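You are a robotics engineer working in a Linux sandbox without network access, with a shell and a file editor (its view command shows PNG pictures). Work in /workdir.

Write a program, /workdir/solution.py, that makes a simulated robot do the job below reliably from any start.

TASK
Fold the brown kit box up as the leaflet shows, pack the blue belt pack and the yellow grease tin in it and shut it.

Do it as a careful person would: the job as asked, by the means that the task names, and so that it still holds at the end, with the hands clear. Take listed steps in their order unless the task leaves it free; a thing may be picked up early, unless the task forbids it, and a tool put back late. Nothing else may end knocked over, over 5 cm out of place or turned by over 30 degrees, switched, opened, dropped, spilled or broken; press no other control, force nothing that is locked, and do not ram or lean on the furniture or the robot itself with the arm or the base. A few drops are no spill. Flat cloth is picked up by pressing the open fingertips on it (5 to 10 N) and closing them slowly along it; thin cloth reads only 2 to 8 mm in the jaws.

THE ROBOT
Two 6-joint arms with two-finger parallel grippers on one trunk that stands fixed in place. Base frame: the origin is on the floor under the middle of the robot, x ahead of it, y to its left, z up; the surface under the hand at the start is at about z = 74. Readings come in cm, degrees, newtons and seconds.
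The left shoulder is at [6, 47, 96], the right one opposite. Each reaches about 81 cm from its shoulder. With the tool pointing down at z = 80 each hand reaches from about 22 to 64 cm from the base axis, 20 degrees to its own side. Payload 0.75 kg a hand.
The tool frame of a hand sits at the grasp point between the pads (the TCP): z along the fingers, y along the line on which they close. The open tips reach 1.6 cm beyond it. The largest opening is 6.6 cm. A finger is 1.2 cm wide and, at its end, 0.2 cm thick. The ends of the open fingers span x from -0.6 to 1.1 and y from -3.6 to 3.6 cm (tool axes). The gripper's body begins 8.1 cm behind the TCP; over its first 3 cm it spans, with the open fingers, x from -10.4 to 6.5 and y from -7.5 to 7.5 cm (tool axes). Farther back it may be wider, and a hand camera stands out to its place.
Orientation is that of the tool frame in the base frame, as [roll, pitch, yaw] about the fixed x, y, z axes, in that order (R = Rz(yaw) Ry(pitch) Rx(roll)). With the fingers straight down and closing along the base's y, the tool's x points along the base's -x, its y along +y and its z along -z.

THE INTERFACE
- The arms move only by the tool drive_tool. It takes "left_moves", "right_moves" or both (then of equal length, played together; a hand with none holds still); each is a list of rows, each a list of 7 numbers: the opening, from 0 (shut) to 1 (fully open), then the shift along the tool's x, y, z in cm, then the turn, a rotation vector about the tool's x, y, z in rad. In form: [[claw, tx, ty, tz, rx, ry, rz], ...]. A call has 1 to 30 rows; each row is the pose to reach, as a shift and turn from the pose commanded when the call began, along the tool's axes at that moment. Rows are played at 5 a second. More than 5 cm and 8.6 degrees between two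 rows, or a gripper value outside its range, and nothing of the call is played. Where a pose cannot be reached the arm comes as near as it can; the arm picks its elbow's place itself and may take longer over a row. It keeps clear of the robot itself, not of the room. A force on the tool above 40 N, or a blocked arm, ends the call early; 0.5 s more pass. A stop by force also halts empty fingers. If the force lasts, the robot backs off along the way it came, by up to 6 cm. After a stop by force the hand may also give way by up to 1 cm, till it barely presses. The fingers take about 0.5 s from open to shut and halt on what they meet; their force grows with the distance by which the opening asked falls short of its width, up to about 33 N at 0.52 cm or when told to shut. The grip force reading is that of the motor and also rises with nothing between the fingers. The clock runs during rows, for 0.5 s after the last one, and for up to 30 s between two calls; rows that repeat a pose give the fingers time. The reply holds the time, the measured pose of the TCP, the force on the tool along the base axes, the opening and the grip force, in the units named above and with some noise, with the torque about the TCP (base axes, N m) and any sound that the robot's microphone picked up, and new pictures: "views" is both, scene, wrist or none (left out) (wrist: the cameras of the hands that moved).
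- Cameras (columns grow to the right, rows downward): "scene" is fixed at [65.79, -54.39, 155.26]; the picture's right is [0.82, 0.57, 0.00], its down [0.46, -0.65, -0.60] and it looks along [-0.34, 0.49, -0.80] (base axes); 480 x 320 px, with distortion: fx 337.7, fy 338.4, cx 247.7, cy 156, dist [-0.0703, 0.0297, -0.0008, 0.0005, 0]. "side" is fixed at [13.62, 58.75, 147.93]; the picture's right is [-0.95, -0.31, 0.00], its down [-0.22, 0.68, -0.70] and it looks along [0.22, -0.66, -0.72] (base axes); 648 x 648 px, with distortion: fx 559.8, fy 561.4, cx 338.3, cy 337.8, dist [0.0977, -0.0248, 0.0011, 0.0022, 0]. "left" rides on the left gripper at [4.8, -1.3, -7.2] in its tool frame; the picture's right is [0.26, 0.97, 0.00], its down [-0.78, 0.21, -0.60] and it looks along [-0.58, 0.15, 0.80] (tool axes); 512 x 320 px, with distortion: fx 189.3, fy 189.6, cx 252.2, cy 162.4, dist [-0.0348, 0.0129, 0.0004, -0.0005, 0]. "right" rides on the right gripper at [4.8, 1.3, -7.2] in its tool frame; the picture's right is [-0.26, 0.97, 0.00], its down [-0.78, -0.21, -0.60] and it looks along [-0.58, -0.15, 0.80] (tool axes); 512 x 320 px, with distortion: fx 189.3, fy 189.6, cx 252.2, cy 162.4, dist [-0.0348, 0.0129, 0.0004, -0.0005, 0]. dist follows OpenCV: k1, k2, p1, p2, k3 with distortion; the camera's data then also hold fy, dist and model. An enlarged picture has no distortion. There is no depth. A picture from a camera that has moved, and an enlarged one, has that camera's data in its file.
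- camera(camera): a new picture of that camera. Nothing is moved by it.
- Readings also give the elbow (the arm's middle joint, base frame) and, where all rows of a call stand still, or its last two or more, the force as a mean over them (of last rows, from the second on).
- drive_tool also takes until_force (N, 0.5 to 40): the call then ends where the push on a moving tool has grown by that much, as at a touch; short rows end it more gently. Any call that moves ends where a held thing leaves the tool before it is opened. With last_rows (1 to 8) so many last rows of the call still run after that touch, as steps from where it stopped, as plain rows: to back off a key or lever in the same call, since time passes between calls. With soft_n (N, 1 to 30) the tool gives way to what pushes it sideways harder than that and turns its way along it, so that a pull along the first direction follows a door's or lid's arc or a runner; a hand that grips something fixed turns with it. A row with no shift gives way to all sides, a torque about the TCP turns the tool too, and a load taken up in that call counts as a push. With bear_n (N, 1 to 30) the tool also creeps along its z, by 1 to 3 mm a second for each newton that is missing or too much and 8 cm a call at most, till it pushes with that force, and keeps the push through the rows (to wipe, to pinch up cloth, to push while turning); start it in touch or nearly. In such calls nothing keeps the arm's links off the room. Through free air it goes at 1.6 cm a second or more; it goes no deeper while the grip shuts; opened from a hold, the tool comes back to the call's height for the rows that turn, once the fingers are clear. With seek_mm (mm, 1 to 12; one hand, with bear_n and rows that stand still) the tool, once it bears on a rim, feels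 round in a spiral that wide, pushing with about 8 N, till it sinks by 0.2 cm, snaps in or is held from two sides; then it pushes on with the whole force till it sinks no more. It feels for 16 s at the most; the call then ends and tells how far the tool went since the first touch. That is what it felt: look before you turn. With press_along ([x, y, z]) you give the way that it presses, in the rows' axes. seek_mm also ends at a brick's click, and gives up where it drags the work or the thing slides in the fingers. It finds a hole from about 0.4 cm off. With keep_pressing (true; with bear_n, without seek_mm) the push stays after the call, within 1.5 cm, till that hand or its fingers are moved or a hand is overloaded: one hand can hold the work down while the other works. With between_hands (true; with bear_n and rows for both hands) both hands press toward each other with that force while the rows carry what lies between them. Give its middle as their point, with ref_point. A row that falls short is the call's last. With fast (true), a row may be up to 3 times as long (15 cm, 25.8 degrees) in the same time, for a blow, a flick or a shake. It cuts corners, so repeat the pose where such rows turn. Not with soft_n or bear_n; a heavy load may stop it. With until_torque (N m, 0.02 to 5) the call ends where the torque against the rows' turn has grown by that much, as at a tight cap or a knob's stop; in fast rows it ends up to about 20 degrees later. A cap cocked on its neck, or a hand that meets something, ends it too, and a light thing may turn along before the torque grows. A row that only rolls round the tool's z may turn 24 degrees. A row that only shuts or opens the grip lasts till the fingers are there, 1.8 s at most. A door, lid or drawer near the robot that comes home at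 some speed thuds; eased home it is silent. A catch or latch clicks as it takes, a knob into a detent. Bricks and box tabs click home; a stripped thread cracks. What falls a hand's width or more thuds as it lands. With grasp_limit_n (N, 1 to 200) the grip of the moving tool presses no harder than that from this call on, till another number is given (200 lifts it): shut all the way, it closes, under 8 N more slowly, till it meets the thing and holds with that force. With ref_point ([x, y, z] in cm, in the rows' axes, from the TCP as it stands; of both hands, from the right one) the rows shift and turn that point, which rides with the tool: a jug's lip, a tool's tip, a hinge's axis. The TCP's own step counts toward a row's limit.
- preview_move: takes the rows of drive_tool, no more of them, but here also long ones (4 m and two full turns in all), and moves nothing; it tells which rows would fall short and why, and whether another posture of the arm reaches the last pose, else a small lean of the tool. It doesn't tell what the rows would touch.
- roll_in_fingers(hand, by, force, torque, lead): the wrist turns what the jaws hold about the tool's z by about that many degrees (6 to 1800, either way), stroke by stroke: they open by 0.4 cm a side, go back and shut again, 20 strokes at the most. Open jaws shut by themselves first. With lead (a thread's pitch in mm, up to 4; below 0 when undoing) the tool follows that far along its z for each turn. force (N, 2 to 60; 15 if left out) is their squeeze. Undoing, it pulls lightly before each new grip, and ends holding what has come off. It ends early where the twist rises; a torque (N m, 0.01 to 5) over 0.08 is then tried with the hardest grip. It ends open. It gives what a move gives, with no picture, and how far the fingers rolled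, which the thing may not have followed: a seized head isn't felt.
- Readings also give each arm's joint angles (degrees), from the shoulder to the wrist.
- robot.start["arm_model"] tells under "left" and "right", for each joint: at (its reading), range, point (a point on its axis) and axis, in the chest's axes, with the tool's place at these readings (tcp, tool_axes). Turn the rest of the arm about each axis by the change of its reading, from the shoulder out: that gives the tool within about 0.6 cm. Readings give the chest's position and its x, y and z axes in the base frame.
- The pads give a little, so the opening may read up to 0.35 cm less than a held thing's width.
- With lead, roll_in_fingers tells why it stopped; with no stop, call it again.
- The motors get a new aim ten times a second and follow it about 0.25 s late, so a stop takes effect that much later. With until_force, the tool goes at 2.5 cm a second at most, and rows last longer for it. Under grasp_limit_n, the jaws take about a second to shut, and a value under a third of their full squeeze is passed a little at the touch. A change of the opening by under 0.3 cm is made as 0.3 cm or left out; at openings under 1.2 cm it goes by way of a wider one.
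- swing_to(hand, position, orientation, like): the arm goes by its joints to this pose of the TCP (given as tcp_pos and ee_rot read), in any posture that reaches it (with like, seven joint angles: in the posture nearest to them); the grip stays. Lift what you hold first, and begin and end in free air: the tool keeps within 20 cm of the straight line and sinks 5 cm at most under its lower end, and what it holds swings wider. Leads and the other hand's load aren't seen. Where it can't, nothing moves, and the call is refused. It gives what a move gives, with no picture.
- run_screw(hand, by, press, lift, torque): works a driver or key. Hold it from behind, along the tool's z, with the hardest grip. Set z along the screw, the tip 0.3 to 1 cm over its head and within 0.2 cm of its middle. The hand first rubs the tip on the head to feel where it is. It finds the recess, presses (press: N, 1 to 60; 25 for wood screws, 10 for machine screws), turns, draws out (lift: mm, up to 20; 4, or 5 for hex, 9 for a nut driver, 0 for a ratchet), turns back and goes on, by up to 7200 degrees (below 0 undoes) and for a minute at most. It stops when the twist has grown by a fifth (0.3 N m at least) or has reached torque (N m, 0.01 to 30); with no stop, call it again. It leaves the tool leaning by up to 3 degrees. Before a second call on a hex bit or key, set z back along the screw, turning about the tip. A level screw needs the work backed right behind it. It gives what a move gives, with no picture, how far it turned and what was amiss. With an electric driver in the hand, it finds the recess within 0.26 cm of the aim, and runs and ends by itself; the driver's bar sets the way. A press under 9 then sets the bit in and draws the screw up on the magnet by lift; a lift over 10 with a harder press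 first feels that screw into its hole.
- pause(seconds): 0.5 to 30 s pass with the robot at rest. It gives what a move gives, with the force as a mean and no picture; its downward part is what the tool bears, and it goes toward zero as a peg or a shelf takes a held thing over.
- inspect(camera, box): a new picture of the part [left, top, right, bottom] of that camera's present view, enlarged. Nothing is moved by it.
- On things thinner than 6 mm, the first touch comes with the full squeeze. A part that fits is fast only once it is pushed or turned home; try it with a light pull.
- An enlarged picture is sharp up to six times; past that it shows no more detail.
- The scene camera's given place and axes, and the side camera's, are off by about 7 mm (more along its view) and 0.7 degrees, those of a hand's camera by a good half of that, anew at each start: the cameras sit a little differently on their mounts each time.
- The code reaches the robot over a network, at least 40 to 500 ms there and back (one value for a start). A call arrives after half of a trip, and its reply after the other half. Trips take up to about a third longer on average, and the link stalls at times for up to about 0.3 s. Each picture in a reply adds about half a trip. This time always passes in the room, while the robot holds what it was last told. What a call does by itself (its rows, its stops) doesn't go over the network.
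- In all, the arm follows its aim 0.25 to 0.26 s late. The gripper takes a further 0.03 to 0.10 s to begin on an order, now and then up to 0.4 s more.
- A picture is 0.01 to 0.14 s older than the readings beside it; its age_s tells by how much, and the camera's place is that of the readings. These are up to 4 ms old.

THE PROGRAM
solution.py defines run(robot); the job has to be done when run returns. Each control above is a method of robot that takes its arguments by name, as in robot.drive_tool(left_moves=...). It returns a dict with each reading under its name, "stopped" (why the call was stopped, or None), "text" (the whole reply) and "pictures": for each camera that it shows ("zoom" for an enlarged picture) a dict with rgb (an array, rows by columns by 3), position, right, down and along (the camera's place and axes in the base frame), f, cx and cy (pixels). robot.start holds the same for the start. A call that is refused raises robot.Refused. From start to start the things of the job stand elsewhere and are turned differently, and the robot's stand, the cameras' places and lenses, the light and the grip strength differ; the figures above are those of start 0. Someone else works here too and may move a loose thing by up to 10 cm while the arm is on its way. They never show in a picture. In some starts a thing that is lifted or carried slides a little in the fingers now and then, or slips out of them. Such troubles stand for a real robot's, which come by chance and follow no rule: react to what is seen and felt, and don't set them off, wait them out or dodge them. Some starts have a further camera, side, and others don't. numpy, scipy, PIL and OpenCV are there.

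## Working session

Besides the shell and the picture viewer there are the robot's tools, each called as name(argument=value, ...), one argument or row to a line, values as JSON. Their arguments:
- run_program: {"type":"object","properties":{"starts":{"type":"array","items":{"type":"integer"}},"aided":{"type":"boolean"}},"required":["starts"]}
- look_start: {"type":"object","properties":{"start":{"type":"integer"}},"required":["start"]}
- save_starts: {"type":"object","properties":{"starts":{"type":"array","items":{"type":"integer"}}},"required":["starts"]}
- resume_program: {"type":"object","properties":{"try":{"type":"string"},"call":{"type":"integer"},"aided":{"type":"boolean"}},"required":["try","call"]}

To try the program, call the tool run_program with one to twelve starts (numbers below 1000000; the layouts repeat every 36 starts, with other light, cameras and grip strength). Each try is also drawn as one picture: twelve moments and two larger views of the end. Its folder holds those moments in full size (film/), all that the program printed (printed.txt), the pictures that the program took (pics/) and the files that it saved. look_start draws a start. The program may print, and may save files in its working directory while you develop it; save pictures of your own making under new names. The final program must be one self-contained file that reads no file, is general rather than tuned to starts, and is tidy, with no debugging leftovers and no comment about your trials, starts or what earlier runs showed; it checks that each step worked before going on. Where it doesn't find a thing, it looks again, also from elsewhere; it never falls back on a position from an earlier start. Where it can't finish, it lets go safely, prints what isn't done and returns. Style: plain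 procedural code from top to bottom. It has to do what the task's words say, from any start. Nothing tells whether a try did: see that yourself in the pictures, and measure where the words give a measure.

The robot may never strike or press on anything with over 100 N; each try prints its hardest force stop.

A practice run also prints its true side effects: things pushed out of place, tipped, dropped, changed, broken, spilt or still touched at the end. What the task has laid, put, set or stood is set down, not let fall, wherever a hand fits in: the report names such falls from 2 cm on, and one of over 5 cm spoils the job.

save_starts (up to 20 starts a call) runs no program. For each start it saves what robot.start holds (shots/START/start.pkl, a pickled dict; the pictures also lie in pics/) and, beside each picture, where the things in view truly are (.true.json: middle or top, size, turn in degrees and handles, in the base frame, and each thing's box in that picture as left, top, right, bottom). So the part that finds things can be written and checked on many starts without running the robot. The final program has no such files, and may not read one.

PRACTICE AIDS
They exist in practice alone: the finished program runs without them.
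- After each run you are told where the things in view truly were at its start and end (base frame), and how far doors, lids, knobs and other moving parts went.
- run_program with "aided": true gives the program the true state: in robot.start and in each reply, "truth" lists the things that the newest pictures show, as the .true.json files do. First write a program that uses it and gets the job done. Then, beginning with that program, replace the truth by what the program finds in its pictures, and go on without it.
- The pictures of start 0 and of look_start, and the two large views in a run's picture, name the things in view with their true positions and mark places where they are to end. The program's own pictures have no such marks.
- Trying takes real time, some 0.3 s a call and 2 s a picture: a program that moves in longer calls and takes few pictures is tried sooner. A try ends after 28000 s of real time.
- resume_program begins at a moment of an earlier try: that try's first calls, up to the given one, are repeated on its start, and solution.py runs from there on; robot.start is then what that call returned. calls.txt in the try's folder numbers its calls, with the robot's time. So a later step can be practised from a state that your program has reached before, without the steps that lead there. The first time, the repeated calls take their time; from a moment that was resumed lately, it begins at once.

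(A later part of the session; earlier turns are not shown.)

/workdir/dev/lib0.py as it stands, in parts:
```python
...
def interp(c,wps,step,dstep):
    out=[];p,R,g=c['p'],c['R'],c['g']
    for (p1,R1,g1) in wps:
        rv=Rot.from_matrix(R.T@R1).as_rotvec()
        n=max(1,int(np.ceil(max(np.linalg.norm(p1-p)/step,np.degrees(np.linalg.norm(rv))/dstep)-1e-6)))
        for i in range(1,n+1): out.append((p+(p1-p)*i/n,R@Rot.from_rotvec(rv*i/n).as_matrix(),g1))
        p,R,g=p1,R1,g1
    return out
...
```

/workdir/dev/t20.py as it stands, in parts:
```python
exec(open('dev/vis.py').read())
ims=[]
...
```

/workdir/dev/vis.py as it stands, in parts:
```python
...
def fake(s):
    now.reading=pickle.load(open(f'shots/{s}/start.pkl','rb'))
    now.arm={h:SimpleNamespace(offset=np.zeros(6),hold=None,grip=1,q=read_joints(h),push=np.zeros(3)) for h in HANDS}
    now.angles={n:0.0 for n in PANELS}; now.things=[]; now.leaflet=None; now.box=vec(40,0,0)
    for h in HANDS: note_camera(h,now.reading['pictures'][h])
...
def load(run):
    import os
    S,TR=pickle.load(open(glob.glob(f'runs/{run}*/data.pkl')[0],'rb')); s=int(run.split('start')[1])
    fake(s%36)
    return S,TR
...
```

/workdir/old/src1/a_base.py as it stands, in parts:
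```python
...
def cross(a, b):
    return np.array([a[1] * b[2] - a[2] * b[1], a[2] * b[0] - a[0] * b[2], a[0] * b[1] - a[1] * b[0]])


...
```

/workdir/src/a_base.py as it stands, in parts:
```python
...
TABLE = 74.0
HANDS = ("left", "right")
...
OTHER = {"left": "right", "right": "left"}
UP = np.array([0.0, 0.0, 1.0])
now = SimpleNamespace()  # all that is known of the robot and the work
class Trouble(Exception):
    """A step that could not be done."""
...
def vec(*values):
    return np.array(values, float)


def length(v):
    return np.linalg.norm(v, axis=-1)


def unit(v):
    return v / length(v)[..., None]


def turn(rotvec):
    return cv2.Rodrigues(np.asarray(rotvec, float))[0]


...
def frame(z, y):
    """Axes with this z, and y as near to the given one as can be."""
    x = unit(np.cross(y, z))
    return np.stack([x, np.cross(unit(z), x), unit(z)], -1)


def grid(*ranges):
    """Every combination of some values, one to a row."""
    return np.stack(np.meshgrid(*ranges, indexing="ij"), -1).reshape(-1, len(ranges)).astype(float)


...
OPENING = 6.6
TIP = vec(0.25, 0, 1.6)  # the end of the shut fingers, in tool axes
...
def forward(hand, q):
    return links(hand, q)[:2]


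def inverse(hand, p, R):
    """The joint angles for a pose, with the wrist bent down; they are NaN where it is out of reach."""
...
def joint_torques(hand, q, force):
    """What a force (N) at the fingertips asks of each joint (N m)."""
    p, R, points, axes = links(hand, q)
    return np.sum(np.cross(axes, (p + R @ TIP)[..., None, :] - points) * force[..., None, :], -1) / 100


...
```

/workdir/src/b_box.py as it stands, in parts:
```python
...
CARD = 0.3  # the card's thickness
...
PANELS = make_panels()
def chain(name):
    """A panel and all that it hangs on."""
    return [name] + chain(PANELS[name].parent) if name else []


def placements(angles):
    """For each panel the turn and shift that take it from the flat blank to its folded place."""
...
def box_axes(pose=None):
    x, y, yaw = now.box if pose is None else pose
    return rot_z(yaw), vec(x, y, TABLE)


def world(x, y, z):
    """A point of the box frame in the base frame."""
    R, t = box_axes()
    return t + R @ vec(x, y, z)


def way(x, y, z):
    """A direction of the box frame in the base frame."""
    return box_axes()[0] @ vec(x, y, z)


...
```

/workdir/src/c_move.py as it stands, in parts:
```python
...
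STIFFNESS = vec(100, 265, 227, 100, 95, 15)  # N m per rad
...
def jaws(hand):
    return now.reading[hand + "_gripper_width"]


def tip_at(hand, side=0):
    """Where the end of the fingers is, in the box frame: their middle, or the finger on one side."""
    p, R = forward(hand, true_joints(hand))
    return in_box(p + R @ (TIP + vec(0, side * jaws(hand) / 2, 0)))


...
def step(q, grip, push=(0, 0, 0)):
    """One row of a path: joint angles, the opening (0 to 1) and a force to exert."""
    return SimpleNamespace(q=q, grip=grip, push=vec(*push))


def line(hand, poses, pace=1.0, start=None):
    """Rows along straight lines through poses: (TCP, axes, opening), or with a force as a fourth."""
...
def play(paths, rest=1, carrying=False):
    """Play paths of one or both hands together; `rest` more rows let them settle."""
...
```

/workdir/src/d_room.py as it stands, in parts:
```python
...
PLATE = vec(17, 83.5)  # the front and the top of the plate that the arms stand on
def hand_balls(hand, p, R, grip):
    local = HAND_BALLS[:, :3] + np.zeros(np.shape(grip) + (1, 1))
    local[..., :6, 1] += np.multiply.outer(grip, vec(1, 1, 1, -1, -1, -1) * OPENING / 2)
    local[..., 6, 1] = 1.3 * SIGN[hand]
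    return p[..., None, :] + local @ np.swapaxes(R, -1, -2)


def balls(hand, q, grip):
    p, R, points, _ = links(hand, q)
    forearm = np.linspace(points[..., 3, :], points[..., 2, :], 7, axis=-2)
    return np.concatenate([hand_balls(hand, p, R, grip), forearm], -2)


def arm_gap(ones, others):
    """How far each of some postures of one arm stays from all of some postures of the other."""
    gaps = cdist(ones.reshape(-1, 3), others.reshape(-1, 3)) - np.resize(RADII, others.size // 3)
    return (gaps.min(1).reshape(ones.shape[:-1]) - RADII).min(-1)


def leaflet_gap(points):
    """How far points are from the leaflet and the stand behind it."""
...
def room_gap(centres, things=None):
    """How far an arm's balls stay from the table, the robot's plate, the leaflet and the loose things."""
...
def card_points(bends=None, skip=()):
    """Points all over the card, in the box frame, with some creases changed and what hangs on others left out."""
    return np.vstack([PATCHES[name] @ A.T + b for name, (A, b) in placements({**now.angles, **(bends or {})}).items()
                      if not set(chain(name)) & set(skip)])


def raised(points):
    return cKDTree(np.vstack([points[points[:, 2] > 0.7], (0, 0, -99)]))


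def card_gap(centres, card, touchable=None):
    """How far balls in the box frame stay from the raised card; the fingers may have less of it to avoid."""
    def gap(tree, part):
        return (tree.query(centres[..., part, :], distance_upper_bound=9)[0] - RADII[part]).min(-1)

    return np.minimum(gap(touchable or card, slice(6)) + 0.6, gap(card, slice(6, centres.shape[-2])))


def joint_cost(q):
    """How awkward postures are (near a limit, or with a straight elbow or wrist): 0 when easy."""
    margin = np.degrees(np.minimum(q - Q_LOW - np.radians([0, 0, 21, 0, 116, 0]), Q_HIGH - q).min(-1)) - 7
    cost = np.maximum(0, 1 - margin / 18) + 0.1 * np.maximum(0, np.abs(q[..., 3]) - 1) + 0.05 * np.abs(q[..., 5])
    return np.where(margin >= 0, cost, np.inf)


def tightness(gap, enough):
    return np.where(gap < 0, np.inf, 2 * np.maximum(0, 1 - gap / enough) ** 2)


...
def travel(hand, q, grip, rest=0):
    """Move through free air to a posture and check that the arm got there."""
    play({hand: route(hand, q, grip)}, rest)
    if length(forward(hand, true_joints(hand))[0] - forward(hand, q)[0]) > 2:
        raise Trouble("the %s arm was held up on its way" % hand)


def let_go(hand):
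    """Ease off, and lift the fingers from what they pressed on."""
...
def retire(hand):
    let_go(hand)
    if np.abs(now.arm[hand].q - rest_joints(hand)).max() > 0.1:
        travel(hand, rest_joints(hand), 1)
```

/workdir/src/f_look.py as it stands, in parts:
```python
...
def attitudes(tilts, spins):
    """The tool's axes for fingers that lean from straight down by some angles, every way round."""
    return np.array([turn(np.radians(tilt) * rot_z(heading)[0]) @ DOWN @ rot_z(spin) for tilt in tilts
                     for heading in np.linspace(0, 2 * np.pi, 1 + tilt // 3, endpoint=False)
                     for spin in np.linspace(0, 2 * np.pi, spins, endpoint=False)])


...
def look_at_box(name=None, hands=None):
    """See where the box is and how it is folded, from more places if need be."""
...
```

View /workdir/v/a.png

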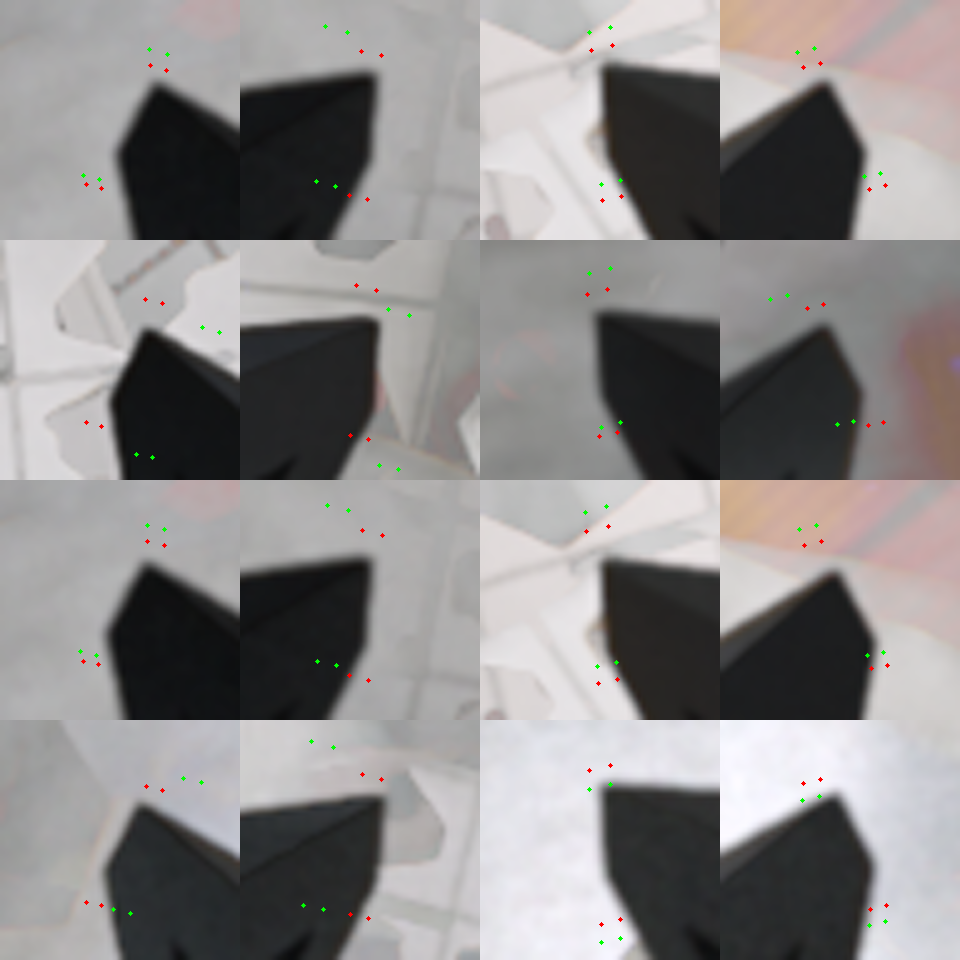

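```bash
cd /workdir; sed -i 's/runs\/{run}\*\/data.pkl/runs\/{run}\/data.pkl/' dev/vis.py
cat > src/g_plan.py <<'E'

# ---------------------------------------------------------------- finding room for both hands

HOLD_FORCE = 18
HOLDING = attitudes((0, 15, 30, 43), 8)


def stop(tip, R, grip, side=0, push=(0, 0, 0), bends=None):
    """A place for a fingertip, with the tool's axes and a force to exert, all in the box frame.
    The stops that tell how the card is bent at that moment are the ones checked for room."""
    return SimpleNamespace(tip=vec(*tip), R=R, grip=grip, side=side, push=vec(*push), bends=bends)


def in_world(s):
    R, t = box_axes()
    tcp = s.tip - s.R @ (TIP + vec(0, s.side * s.grip * OPENING / 2, 0))
    return t + R @ tcp, R @ s.R, s.grip, R @ s.push


def tip_drop(R):
    """How far a fingertip's lowest corner lies under its middle."""
    return 0.62 * abs(R[2, 0]) + 0.1 * abs(R[2, 1]) + 0.04


def bundle(ways, cards):
    """Ways (cost, stops) as arrays, with what it costs each hand to pass the card at each checked stop."""
    keys = [[s for s in stops if s.bends is not None] for _, stops in ways]
    tip, R, grip, side, push = (np.array([[getattr(s, field) for s in stops] for stops in keys])
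                                for field in ("tip", "R", "grip", "side", "push"))
    tcp = tip - R @ TIP - R[..., 1] * (side * grip * OPENING / 2)[..., None]
    costs = {}
    for hand in HANDS:
        centres = hand_balls(hand, tcp, R, grip)
        gaps = [card_gap(centres[:, k], *trees) for k, trees in enumerate(cards)]
        costs[hand] = vec(*(cost for cost, _ in ways)) + tightness(np.min(gaps, 0), 2)
    return SimpleNamespace(stops=[stops for _, stops in ways], costs=costs, tip=tip, tcp=tcp, R=R, grip=grip, push=push)


def holds_on(places, force=HOLD_FORCE):
    """Ways in which shut fingers may press on the card; staying where a hand presses already is the cheapest."""
    ways = [(0.5 * np.arccos(-R[2, 2]), [stop((x, y, CARD + tip_drop(R)), R, 0, 0, -force * UP, {})])
            for x, y in places for R in HOLDING]
    held = [now.arm[hand].hold for hand in HANDS if now.arm[hand].hold]
    return ways + [(-0.5, [s]) for s in held if length(places - s.tip[:2]).min() < 1]


def make_job(name, ways, holds, state):
    """A piece of work for one hand while the other holds the card, with the creases as in state."""
    bends = [s.bends for s in ways[0][1] if s.bends is not None]
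    points = [card_points({**state, **bent}) for bent in bends]
    cards = [(raised(all_of_it), raised(card_points({**state, **bent}, bent))) for all_of_it, bent in zip(points, bends)]
    around = [(raised(np.vstack(points)),)] * sum(s.bends is not None for s in holds[0][1])
    return SimpleNamespace(name=name, work=bundle(ways, cards), hold=bundle(holds, around), card=np.vstack(points)[::3])


def table_gap(points):
    return points @ now.edge.normal - now.edge.distance


def rate(hand, ways, pose, things, limit=np.inf):
    """The ways that a hand can take with the box at a pose, cheapest first: index, cost and the balls swept."""
    R, t = box_axes(pose)
    index = np.flatnonzero(ways.costs[hand] < limit)
    q = inverse(hand, ways.tcp[index] @ R.T + t, R @ ways.R[index])
    cost = ways.costs[hand][index] + joint_cost(q).max(1)
    keep = (cost < limit) & (np.abs(np.diff(q, axis=1)).max((1, 2), initial=0) < 1.5)
    index, q, cost = index[keep], q[keep], cost[keep]
    swept, tips = balls(hand, q, ways.grip[index]), ways.tip[index] @ R.T + t
    cost += tightness(room_gap(swept, things).min(1), 2)
    cost += np.where(tips[..., 2] < TABLE + 1, tightness(table_gap(tips) + 1, 3), 0).max(1)
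    order = np.argsort(cost)[:np.sum(cost < limit)]
    index, q = index[order], q[order]
    pushing = np.argmax(length(ways.push[0]))  # the robot keeps clear of itself where its arms are told to be
    told = q[:, pushing] + joint_torques(hand, q[:, pushing], ways.push[index, pushing] @ R.T) / STIFFNESS
    return index, cost[order], np.concatenate([swept[order], balls(hand, told, ways.grip[index, pushing])[:, None]], 1)


def card_room(points, pose):
    """The cost of having card at these points of the box frame, for the leaflet and the plate."""
    R, t = box_axes(pose)
    points = points @ R.T + t
    under_plate = np.hypot(np.maximum(points[:, 0] - PLATE[0], 0), np.maximum(PLATE[1] - 2.5 - points[:, 2], 0))
    return 0.5 * tightness(min(leaflet_gap(points).min() + 0.5, under_plate.min() - 1), 2.5)


def choose(job, pose, things, limit=np.inf):
    """The best hand and way for a job, and the best hold for the other hand."""
    best = SimpleNamespace(job=job, cost=limit, hand=None)
    base = card_room(job.card, pose)
    for hand in HANDS:
        works = rate(hand, job.work, pose, things, best.cost - base)
        if len(works[0]) == 0:
            continue
        holds, costs, held = rate(OTHER[hand], job.hold, pose, things, best.cost - base - works[1][0])
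        holds, costs, held = holds[:400], costs[:400], held[:400]
        for i, cost, swept in list(zip(*works))[:12]:
            levers = job.work.tip[i] - job.hold.tip[holds, :1]
            total = base + cost + costs + np.abs(np.cross(levers, job.work.push[i])[..., 2]).max(1, initial=0) / 50
            near = np.flatnonzero(total < best.cost)
            if len(near):
                total = total[near] + tightness(arm_gap(held[near], swept).min(1) - 1.5, 3)
                if total.min() < best.cost:
                    best = SimpleNamespace(job=job, cost=total.min(), hand=hand, stops=job.work.stops[i], swept=swept,
                                           holds=job.hold.stops[holds[near[total.argmin()]]])
    return best


def approach(hand, s, above=1.5):
    p, R, grip, _ = in_world(s)
    q = inverse(hand, p + UP * above, R)
    if np.isnan(q).any():
        raise Trouble("the %s hand can't reach" % hand)
    travel(hand, q, grip)


def follow(hand, stops, pace=0.8, **options):
    play({hand: line(hand, [in_world(s) for s in stops], pace)}, **options)


def bearing(hand, push=(0, 0, 0)):
    """Rows for the holding hand to bear down, and to push sideways as well."""
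    arm = now.arm[hand]
    return line(hand, [(*forward(hand, arm.q), arm.grip, way(*(arm.hold.push + push)))])


def touch_down(hand, s):
    """Set the fingers lightly on a place; tell whether they came to rest at its height."""
    approach(hand, s)
    follow(hand, [stop(s.tip, s.R, 0, 0, -2 * UP)], 0.6)
    now.arm[hand].hold = s
    return abs(tip_at(hand)[2] - s.tip[2]) < 0.55


def take_hold(plan):
    """Have the other hand hold the card for a plan; tell whether it does so where it should."""
    holder, s = OTHER[plan.hand], plan.holds[0]
    if now.arm[holder].hold is s:
        return True
    let_go(holder)
    retire(plan.hand)
    landed = touch_down(holder, s)
    if landed:
        play({holder: bearing(holder)})
    else:
        retire(holder)
    before = world(*s.tip)
    look_at_box()
    return landed and now.arm[holder].hold is s and length(world(*s.tip) - before) < 1
E
cat > src/i_fold.py <<'E'

# ---------------------------------------------------------------- raising walls, wings and the flap

PRISE_FORCE = 12
FLOOR_PLACES = grid((-6, -3, 0, 3, 6), (-5.5, -2, 2, 5.5))
LID_PLACES = grid((-6, -3, 0, 3, 6), (16.5, 19.5, 22.5, 25))
SKEWS = (0, 12, -12, 24, -24, 36, -36, 46, -46)
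FOLDS = {"side": (163, 80), "wing": (166, 84), "flap": (130, 62), "top": (120, 35)}  # how far to bend; least rest


def kind(name):
    return name if isinstance(name, str) else name[0]


def along_edge(out, skew, side, lean):
    """Axes for a hand whose fingers close across an edge, with the finger on one side outermost:
    tilted along the edge by skew, and outward by lean."""
    skew, lean = np.radians([skew, lean])
    down = -np.sin(lean) * out - np.cos(lean) * UP
    return frame(np.cos(skew) * down + np.sin(skew) * vec(-out[1], out[0], 0),
                 side * (np.cos(lean) * out - np.sin(lean) * UP))


def spoke(out, angle):
    return out * np.cos(np.radians(angle)) + UP * np.sin(np.radians(angle))


def hinge(name):
    """The foot of a crease's middle, the way out from it, and how far out the edge lies that it is lifted by."""
    panel = PANELS["inner" if name == "top" else name]
    return panel.pivot * (1, 1, 0), panel.out, ((panel.outline - panel.pivot[:2]) @ panel.out[:2]).max()


def prise_stops(name, shift, R, side, run_up=0.8):
    """The outer finger comes down on the table and slides against a flat panel's edge."""
    root, out, width = hinge(name)
    root = root + shift * PANELS[name].axis + UP * tip_drop(R)
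    return [stop(root + out * (width + run_up) + 0.3 * UP, R, 1, side, bends={}),
            stop(root + out * (width + 0.8), R, 1, side, -2.5 * UP),
            stop(root + out * width, R, 1, side, -6 * out - 2 * UP),
            stop(root + width * spoke(out, 20), R, 1, side, -PRISE_FORCE * out, {name: 20}),
            stop(root + width * spoke(out, 60), R, 1, side, bends={name: 60})]


def crease_stops(name, shift, R, side):
    """The outer finger gets under a lifted panel and turns it well past upright, since card springs back."""
    def at(radius, angle, rise, push=(0, 0, 0), bends=None):
        return stop(root + radius * spoke(out, angle) + UP * rise, R, 1, side, push, bends)

    (root, out, width), most = hinge(name), FOLDS[kind(name)][0]
    root = root + shift * PANELS[name].axis + UP * tip_drop(R)
    stops = [at(width + 0.9, 0, 0.35)]
    stops += [at(width, a, -1.4, -3 * out, {name: a} if a == 90 else None) for a in range(20, 91, 14)]
    stops += [at(width - 1.6, a, 0.6 * np.sin(np.radians(a - 90)), a / 30 * spoke(out, a + 90),
                 {name: a} if a == most else None) for a in np.linspace(90, most, 6)[1:]]
    return stops + [at(width, most - 25, 0.6), at(width, min(115, most - 25), 2.2, bends={name: 90})]


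def panel_job(name, state):
    out = PANELS[name].out
    shifts = {"wing": -out[0] * vec(1, 3), "top": (0,)}.get(kind(name), (0, -3, 3))
    ways = [(abs(skew) / 90 + abs(shift) / 15 + (lean > 7) * 0.15 + (second != 10) * 0.2,
             prise_stops(name, shift, along_edge(out, skew, side, lean), side)
             + crease_stops(name, shift, along_edge(out, skew, side, second), side))
            for shift, skew, side, (lean, second) in product(shifts, SKEWS, (1, -1), ((7, 10), (7, 0), (14, 10), (14, 22)))]
    places = LID_PLACES if "lid" in chain(name) else FLOOR_PLACES
    return make_job(name, ways, holds_on(places), state)


def prise_once(hand, name, stops, top):
    """Press a fingertip against a panel's edge and lift it by friction; tell how high it got."""
    (_, out, width), R, side, holder = hinge(name), stops[0].R, stops[0].side, OTHER[hand]

    def at(angle, facing, lift):
        press = PRISE_FORCE * np.interp(facing, (45, 75), (1, 0.3))
        return stop(root + width * spoke(out, angle), R, 1, side,
                    lift * spoke(out, facing + 90) - press * spoke(out, 0.9 * facing))

    follow(hand, stops[:3], 0.5)
    root, angle, arc = tip_at(hand, side) - width * out, 0, None
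    arc = [at(0, 0, -1)] + [at(a, a, a / 4) for a in (4, 8, 12)]
    for _ in range(9):
        counter = 0.5 * PRISE_FORCE * out * np.cos(np.radians(angle))
        play({hand: line(hand, [in_world(s) for s in arc], 0.6), holder: bearing(holder, counter)}, rest=0)
        here = tip_at(hand, side)
        along, high = (here - root) @ out, here[2] - root[2]
        if np.hypot(along, high) < width - 1:
            break
        angle = np.degrees(np.arctan2(high, along))
        if angle > top - 4:
            break
        arc = [at(min(angle + ahead, top), angle + 0.7 * ahead, 3.5) for ahead in (5, 10, 15)]
    clear = stops[0].tip + 0.2 * out + UP * (high + 0.3)
    back = [in_world(stop(p, R, 1, side)) for p in (here + 0.3 * (clear - here), clear)]
    play({hand: line(hand, back), holder: bearing(holder)}, rest=0)
    return angle


def prise(hand, name, stops, top):
    approach(hand, stops[0], 1.2)
    return any(prise_once(hand, name, stops, top) > 0.65 * top for _ in range(3))


def push_home(hand, s, rounds):
    """Push on, harder or softer, till the finger has got to a stop."""
    arm, ahead = now.arm[hand], unit(s.push)
    for _ in range(rounds):
        short = (s.tip - tip_at(hand, s.side)) @ ahead
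        play({hand: [step(arm.q, arm.grip, arm.push + np.clip(3 * short, -2, 3) * way(*ahead))]}, rest=1)


def raise_panel(plan):
    """Lift a panel and crease it; tell whether it stands as it should."""
    hand, name, least = plan.hand, plan.job.name, FOLDS[kind(plan.job.name)][1]
    lifting, creasing = plan.stops[:5], plan.stops[5:]
    if now.angles[name] > 14:
        approach(hand, creasing[0])
    if now.angles[name] > 14 or prise(hand, name, lifting, 72 if name == "top" else 56):
        follow(hand, creasing[:-2], 0.7)
        push_home(hand, creasing[-3], 4)
        follow(hand, creasing[-2:], rest=0)
        now.angles[name] = least + 6
    look_at_box(name)
    return now.angles[name] >= least


# ---------------------------------------------------------------- turning the ears in

def ear_stops(name, state, lean, side):
    """Take an ear between the pads and turn it round its crease. Past square the jaws are eased to a fork,
    so that the hand needn't turn all the way and may lean."""
    def radial(angle):
        return vec(-s * np.sin(np.radians(angle)), end * np.cos(np.radians(angle)), 0)

    def at(angle, width, rise=0, push=0, bends=None):
        heading = np.clip(angle, 10, 125)
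        across = radial(heading + 90)
        tilt = np.radians(lean * np.clip((angle - 100) / 40, 0, 1))
        R = frame(np.sin(tilt) * across - np.cos(tilt) * UP, -side * across)
        tip = vec(9.15 * s, 7.32 * end, 2.9 + rise) + 3.9 * radial(angle) + 0.6 * radial(heading)
        if angle > 100:
            return stop(tip - across * CARD / 2, R, width / OPENING, side, push * radial(angle + 90), bends)
        return stop(tip, R, width / OPENING, 0, push * across, bends)

    (_, s, end), first = name, state[name]
    stops = [at(first, 4, 3.5, bends={}), at(first, 4, bends={name: first}), at(max(first, 10), 0)]
    stops += [at(max(a, first), 0, 0, 1.5, {name: a} if a in (50, 100) else None) for a in (25, 50, 75, 100)]
    stops += [at(115, 1.4, 0, 1.5), at(132, 1.4, 0, 2), at(150, 1.4, 0, 2.5, {name: 150, ("side", s): 90})]
    return stops + [at(120, 1.4), at(92, 1.4), at(92, 0),
                    at(92, 0, -0.6), at(90, 2, -0.6), at(90, 2, 3.5, bends={name: 90})]


def ear_job(name, state):
    ways = [(lean / 40, ear_stops(name, state, lean, side)) for lean, side in product((0, 14), (1, -1))]
    return make_job(name, ways, holds_on(FLOOR_PLACES), state)


def turn_ear(plan):
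    """Turn an ear in; tell whether the pads felt it both before and after."""
    hand, name, stops = plan.hand, plan.job.name, plan.stops
    approach(hand, stops[0], 0.1)
    follow(hand, stops[:3], rest=3)
    felt = jaws(hand) > 0.08
    if felt:
        follow(hand, stops[3:10], 0.7)
        push_home(hand, stops[9], 3)
        follow(hand, stops[10:13], 0.7, rest=3)
        felt = jaws(hand) > 0.08
        follow(hand, stops[13:], rest=0)
        now.angles[name] = 83 if felt else 50
    else:
        follow(hand, stops[1::-1], rest=0)
    look_at_box(None if felt else name)
    return felt


# ---------------------------------------------------------------- the front wall and its roll

def roll_stops(skew, side):
    """Push the front wall up, turn the inner wall over the ears with one finger, squeeze, and press on top."""
    def at(y, z, lean, width, push=(0, 0), bends=None):
        R = along_edge(vec(0, -1, 0), skew, side, lean)
        return stop((0, y, z + tip_drop(R)), R, width / OPENING, -side, (0, *push),
                    bends and dict(zip(("front", "top", "inner"), bends)))

    return [at(-15.5, 1.0, 28, 0, bends=(30, 50, 3)), at(-12.5, 1.2, 28, 0), at(-10.8, 2.6, 28, 0, (3, 1)),
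            at(-9.0, 3.8, 28, 0, (4, 1)), at(-8.0, 5.4, 28, 0, (5, 0), (90, 25, 3)), at(-8.0, 6.8, 28, 0, (4, 0)),
            at(-7.0, 7.8, 25, 5.4, (3, 0)), at(-5.4, 8.0, 25, 5.4, (2, -1)), at(-3.9, 7.2, 25, 5.4, (2, -2)),
            at(-3.2, 5.8, 25, 5.2, (3, -3), (90, 70, 20)), at(-3.5, 4.0, 14, 4.5, (2, -3)),
            at(-4.3, 2.6, 0, 3.5, (0, -2)), at(-5.0, 2.0, 0, 2.9), at(-5.0, 0.6, 0, 2.9, (0, -2)),
            at(-6.3, 0.6, 0, 1.6, (0, -2)), at(-6.9, 0.6, 0, 0.9, (-2, -2), (90, 90, 90)), at(-7.3, 0.6, 0, 0, (-2, -2)),
            at(-6.3, 0.6, 0, 2.2), at(-6.3, 6.5, 0, 2.2), at(-7.0, 6.5, 0, 0), at(-7.0, 5.7, 0, 0, (0, -5)),
            at(-7.0, 5.7, 0, 0, (0, -28)), at(-7.0, 5.7, 0, 0), at(-7.0, 8.0, 0, 0, bends=(90, 90, 90))]


def front_job(name, state):
    ways = [(abs(skew) / 60 + (lean > 7) * 0.15,
             prise_stops(name, 0, along_edge(PANELS[name].out, skew, side, lean), side, 5) + roll_stops(skew, side))
            for skew, side, lean in product(SKEWS[:5], (1, -1), (7, 14))]
    return make_job(name, ways, holds_on(FLOOR_PLACES), state)


def lock_front(plan):
    """Raise the front wall and roll the inner wall in; tell whether both tabs clicked home."""
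    hand, lifting, rolling = plan.hand, plan.stops[:5], plan.stops[5:]
    now.clicks = 0
    if now.angles["front"] > 20:
        approach(hand, rolling[0], 0.1)
    if now.angles["front"] > 20 or prise(hand, "front", lifting, 72):
        for first, last, rest in ((0, 6, 0), (6, 10, 1), (10, 14, 2), (14, 17, 2), (17, 22, 2), (22, 24, 0)):
            follow(hand, rolling[first:last], 0.7, rest=rest)
        now.angles.update(front=55, top=55, inner=45)
    if now.clicks >= 2:
        now.locked = [name for name in PANELS if kind(name) in ("front", "top", "inner", "side")]
        now.locked += [("ear", s, -1) for s in (1, -1)]
        now.angles.update(dict.fromkeys(now.locked, 90))
    look_at_box(None if now.locked else "front")
    return bool(now.locked)
E
cat > src/j_lid.py <<'E'

# ---------------------------------------------------------------- shutting the lid

BACK = vec(0, 1, 0)
LID_REACH = 19.75  # from the back wall's foot to the flap's fold, when flat


def under_lid(R, back, lid, depth, force=1.0, checked=False):
    """Shut fingers behind the lid, some way down from the flap's fold. While the lid is flatter than
    the fingers lean, it is their side that carries the fold."""
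    A, t = placements({**now.angles, "back": back, "lid": lid})["lid"]
    if back + lid < 63:
        tip = A @ vec(0, 27.36, 0) + t + 0.3 * BACK + depth * turn(vec(np.radians(21), 0, 0)) @ R[:, 2]
    else:
        tip = A @ vec(0, 27.36 - depth, -0.25) + t
    return stop(tip, R, 0, 0, force * spoke(BACK, back + lid + 90), {"back": back, "lid": lid} if checked else None)


def lid_stops(skew, side):
    """The lid is lifted by the flap's fold till it stays up a little; then the fingers get under it and swing it."""
    R, under = along_edge(BACK, skew, side, 20), along_edge(BACK, skew, side, 48)
    root = vec(0, 7.65, tip_drop(R))
    stops = [stop(root + BACK * (LID_REACH + 1.8) + 0.3 * UP, R, 1, side, bends={"flap": 90}),
             stop(root + BACK * (LID_REACH + 0.8), R, 1, side, -2.5 * UP),
             stop(root + BACK * LID_REACH, R, 1, side, -5 * BACK - 2 * UP)]
    stops += [stop(root + LID_REACH * spoke(BACK, a), R, 1, side, bends={"back": a}) for a in (35, 70)]
    stops += [stop((0, 31, 2), under, 0, bends={"back": 20}), under_lid(under, 14, 0, 4.2, 0)]
    swing = ((22, 2), (30, 5), (42, 7), (54, 8), (66, 9), (78, 10), (90, 11), (90, 24), (90, 36), (90, 48), (90, 58))
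    stops += [under_lid(under, back, lid, np.interp(back, (22, 90), (4.2, 3.6)), 1, lid in (8, 24, 58)) for back, lid in swing]
    return stops + [under_lid(under, 90, lid, 3.6, 2, lid == 78) for lid in (66, 70, 74, 78, 90)]


def guide_stops(skew, side, lean):
    """The other hand holds the box by its front wall, then steers the flap in behind that wall."""
    R = along_edge(-BACK, skew, side, lean)
    path = [(-7.6, 5.9, 0), (-9, 7, 0), (-9, 8.8, 0), (-5.6, 8.8, 3), (-6, 7.9, 3), (-6.2, 7.2, 3), (-6.4, 6.6, 3),
            (-6.5, 6.3, 3), (-9, 7, 0)]
    return ([stop((0, -7.4, 5.6 + tip_drop(R)), R, 0, 0, (0, 6, -HOLD_FORCE), {})]
            + [stop((0, y, z), R, 0, 0, (0, push, 0), {} if y == -5.6 else None) for y, z, push in path])


def lid_job(name, state):
    ways = [(abs(skew) / 40, lid_stops(skew, side)) for skew, side in product(SKEWS[:5], (1, -1))]
    holds = [(abs(skew) / 60 + (lean > 30) * 0.2, guide_stops(skew, side, lean))
             for skew, side, lean in product(SKEWS[:7], (1, -1), (30, 40))]
    job = make_job(name, ways, holds, state)
    job.hold.costs = dict.fromkeys(HANDS, vec(*(cost for cost, _ in holds)))  # these fingers are meant to touch
    return job
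E
cat > dev/t21.py <<'E'
exec(open('dev/vis.py').read())
fake(25); now.edge=SimpleNamespace(normal=vec(1,0,0),distance=0)
st={n:0.0 for n in PANELS}; jobs=[]; t0=time.time()
def add(f,names,val):
    for n in names: jobs.append(f(n,dict(st)))
    for n in names: st[n]=val
add(panel_job,[('side',-1),('side',1)],86); add(ear_job,[('ear',s,e) for e in(-1,1) for s in(-1,1)],83); add(panel_job,['top'],51); add(front_job,['front'],90)
st.update(top=90,inner=90)
add(panel_job,[('wing',-1),('wing',1)],90); add(panel_job,['flap'],75); now.angles=dict(st); add(lid_job,['lid'],90)
print(time.time()-t0,[(j.name,[int(np.isfinite(b.costs['left']).sum()) for b in (j.work,j.hold)]) for j in jobs])
for yaw in map(float,sys.argv[1:]):
    print('yaw',yaw,' | '.join(f'{str(j.name):14s}'[:14].replace("'",'').ljust(8) for j in jobs)); t0=time.time()
    for x in range(48,29,-3):
        print(x,' | '.join(''.join('.' if c>=4 else str(max(0,int(c*2.5))) for c in [choose(j,vec(x,y,np.radians(yaw)),[],4).cost for y in range(16,-17,-4)]) for j in jobs))
    print(time.time()-t0)
E
python3 dev/t21.py 0 20 45 -20
```

```text
4.835219860076904 [(('side', -1), [216, 4305]), (('side', 1), [216, 4308]), (('ear', -1, -1), [4, 3083]), (('ear', 1, -1), [4, 3097]), (('ear', -1, 1), [4, 3083]), (('ear', 1, 1), [4, 3093]), ('top', [72, 2551]), ('front', [20, 968]), (('wing', -1), [128, 4493]), (('wing', 1), [128, 4489]), ('flap', [216, 2561]), ('lid', [10, 28])]
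yaw 0.0 (side, -1)   | (side, 1)    | (ear, -1, -1 | (ear, 1, -1) | (ear, -1, 1) | (ear, 1, 1)  | top            | front          | (wing, -1)   | (wing, 1)    | flap           | lid           
48 .7666667. | ......... | ...543445 | ......666 | 543345... | 666...... | 32221123. | ...44333. | .......66 | ......... | ......765 | 543334...
45 765555568 | 78.....87 | ...433344 | .....5555 | 433334... | 5555..... | 321111235 | ...432235 | ......655 | .....877. | .....7644 | 4332234..
42 665444455 | 6666.6666 | ..4322334 | ....54444 | 4333235.. | 44445.... | 211001123 | ...322223 | ......655 | .....6555 | .....6443 | 432244...
39 654434456 | 555555555 | ..4322234 | ...543334 | 4332234.. | 333345... | 210001123 | ..3212223 | .....6544 | ....75444 | .....5543 | 3223345..
36 ......... | 444455444 | .53222234 | 7..433233 | 43222235. | 332334... | 110000122 | ..3222223 | ......... | ....64344 | ....75555 | 323334...
33 ......... | 444455444 | .43222334 | ..5332233 | 43222234. | 3322345.. | 110000122 | .32222222 | ......... | ....75445 | ....55545 | 3343456..
30 ......... | 554454444 | ......... | ..5332233 | ......... | 3322334.. | 100010112 | .33222223 | ......... | ....66654 | ....55665 | 34444557.
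13.718387842178345
yaw 20.0 (side, -1)   | (side, 1)    | (ear, -1, -1 | (ear, 1, -1) | (ear, -1, 1) | (ear, 1, 1)  | top            | front          | (wing, -1)   | (wing, 1)    | flap           | lid           
48 .7655556. | 76656.... | ....44345 | ......... | 854445... | 7555..... | 432222233 | ...533344 | .....6433 | ....54333 | ....65456 | 66666....
45 .55444457 | 655555... | ...433444 | .......66 | 543344... | 54444.... | 322111223 | ..5322233 | .....5443 | ...653333 | ....75555 | 6655.....
42 544333447 | 4444455.. | ..5333344 | ......545 | 44333359. | 433345... | 321101123 | ..4322223 | ....85444 | ...943343 | ...965555 | 655......
39 544333356 | 433444577 | ..5332344 | .....5434 | 43322349. | 433334... | 221100122 | ..4332223 | ......... | ...744544 | ...665554 | 65.......
36 444454556 | 333334666 | .65333334 | 7...54333 | 5433345.. | 3322334.. | 211000112 | .44421122 | ......... | ...765545 | ...765554 | 6........
33 .7797889. | 333335566 | .44433344 | 78.543333 | ......... | 3322234.. | 211000012 | .44321122 | ......... | ...876655 | ...765555 | .........
30 ......... | 433333566 | .55544456 | 99.754444 | ......... | 44333446. | 211111123 | .44433233 | ......... | ....88.67 | ....66555 | .........
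15.410805940628052
yaw 45.0 (side, -1)   | (side, 1)    | (ear, -1, -1 | (ear, 1, -1) | (ear, -1, 1) | (ear, 1, 1)  | top            | front          | (wing, -1)   | (wing, 1)    | flap           | lid           
48 ..6544446 | 44444445. | ....65445 | ......... | ..776.... | .7555.... | ..4334344 | .....7677 | ....53322 | ..4333223 | ..8555444 | .........
45 ..4443456 | 443333446 | ....54444 | ......... | .76456... | 744445... | .43322334 | ....86556 | ...654333 | .64432224 | ..6555445 | .........
42 .54333345 | 433223344 | ...543334 | ........6 | .74444... | 7433345.. | .33212223 | ..8765434 | ......... | .65433443 | ..7665555 | .........
39 .43323344 | 333223347 | ..9443344 | 8......55 | 854334... | 5433234.. | 432111122 | .77653333 | ......... | ..8765444 | .....9988 | .........
36 543222344 | 332224456 | ..8433434 | 76....544 | ......... | 43322335. | 321110122 | .65543233 | ......... | ..9876666 | ......... | .........
33 544334445 | 332224456 | ...744455 | 88...5444 | ......... | 54333345. | 322110012 | .76542222 | ......... | ......... | ......... | .........
30 554444555 | 322222444 | ..8775556 | 9....7655 | ......... | 54333345. | 432221234 | 877654455 | ......... | ......... | ......... | .........
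18.45301389694214
yaw -20.0 (side, -1)   | (side, 1)    | (ear, -1, -1 | (ear, 1, -1) | (ear, -1, 1) | (ear, 1, 1)  | top            | front          | (wing, -1)   | (wing, 1)    | flap           | lid           
48 .6555556. | ....66666 | ...54446. | .....5557 | 44333.... | ......... | 43222248. | ....4569. | .......98 | ......... | .......76 | 7655556..
45 75544456. | ...554456 | ...433346 | ....44445 | 443334... | 66....... | 321112357 | ...343468 | ......877 | ......... | ......655 | 65555556.
42 754444457 | ..5444444 | ..5332346 | ...543344 | 4333334.. | 545...... | 211012247 | ..6322348 | ......766 | ......... | ......555 | 54444456.
39 654333345 | 776443344 | ..4322234 | 8..433334 | 4333234.. | 4345..... | 110011235 | ..4222336 | ......765 | ......... | .....6555 | 44444445.
36 655544434 | 666543333 | ..5433345 | ..4332233 | 43322256. | 33345...7 | 110001124 | ..3332334 | .....7664 | ........5 | .....5554 | 333333456
33 .98877778 | 556533333 | ......... | ..4322233 | 44333444. | 333345.76 | 100111223 | .43333334 | ....87544 | ....98.64 | ....86544 | 33333345.
30 ......... | 665532334 | ......... | .64433344 | 65444555. | 444457... | ......... | ......... | ....87654 | ....88665 | ....77555 | 444444456
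13.387256860733032
```

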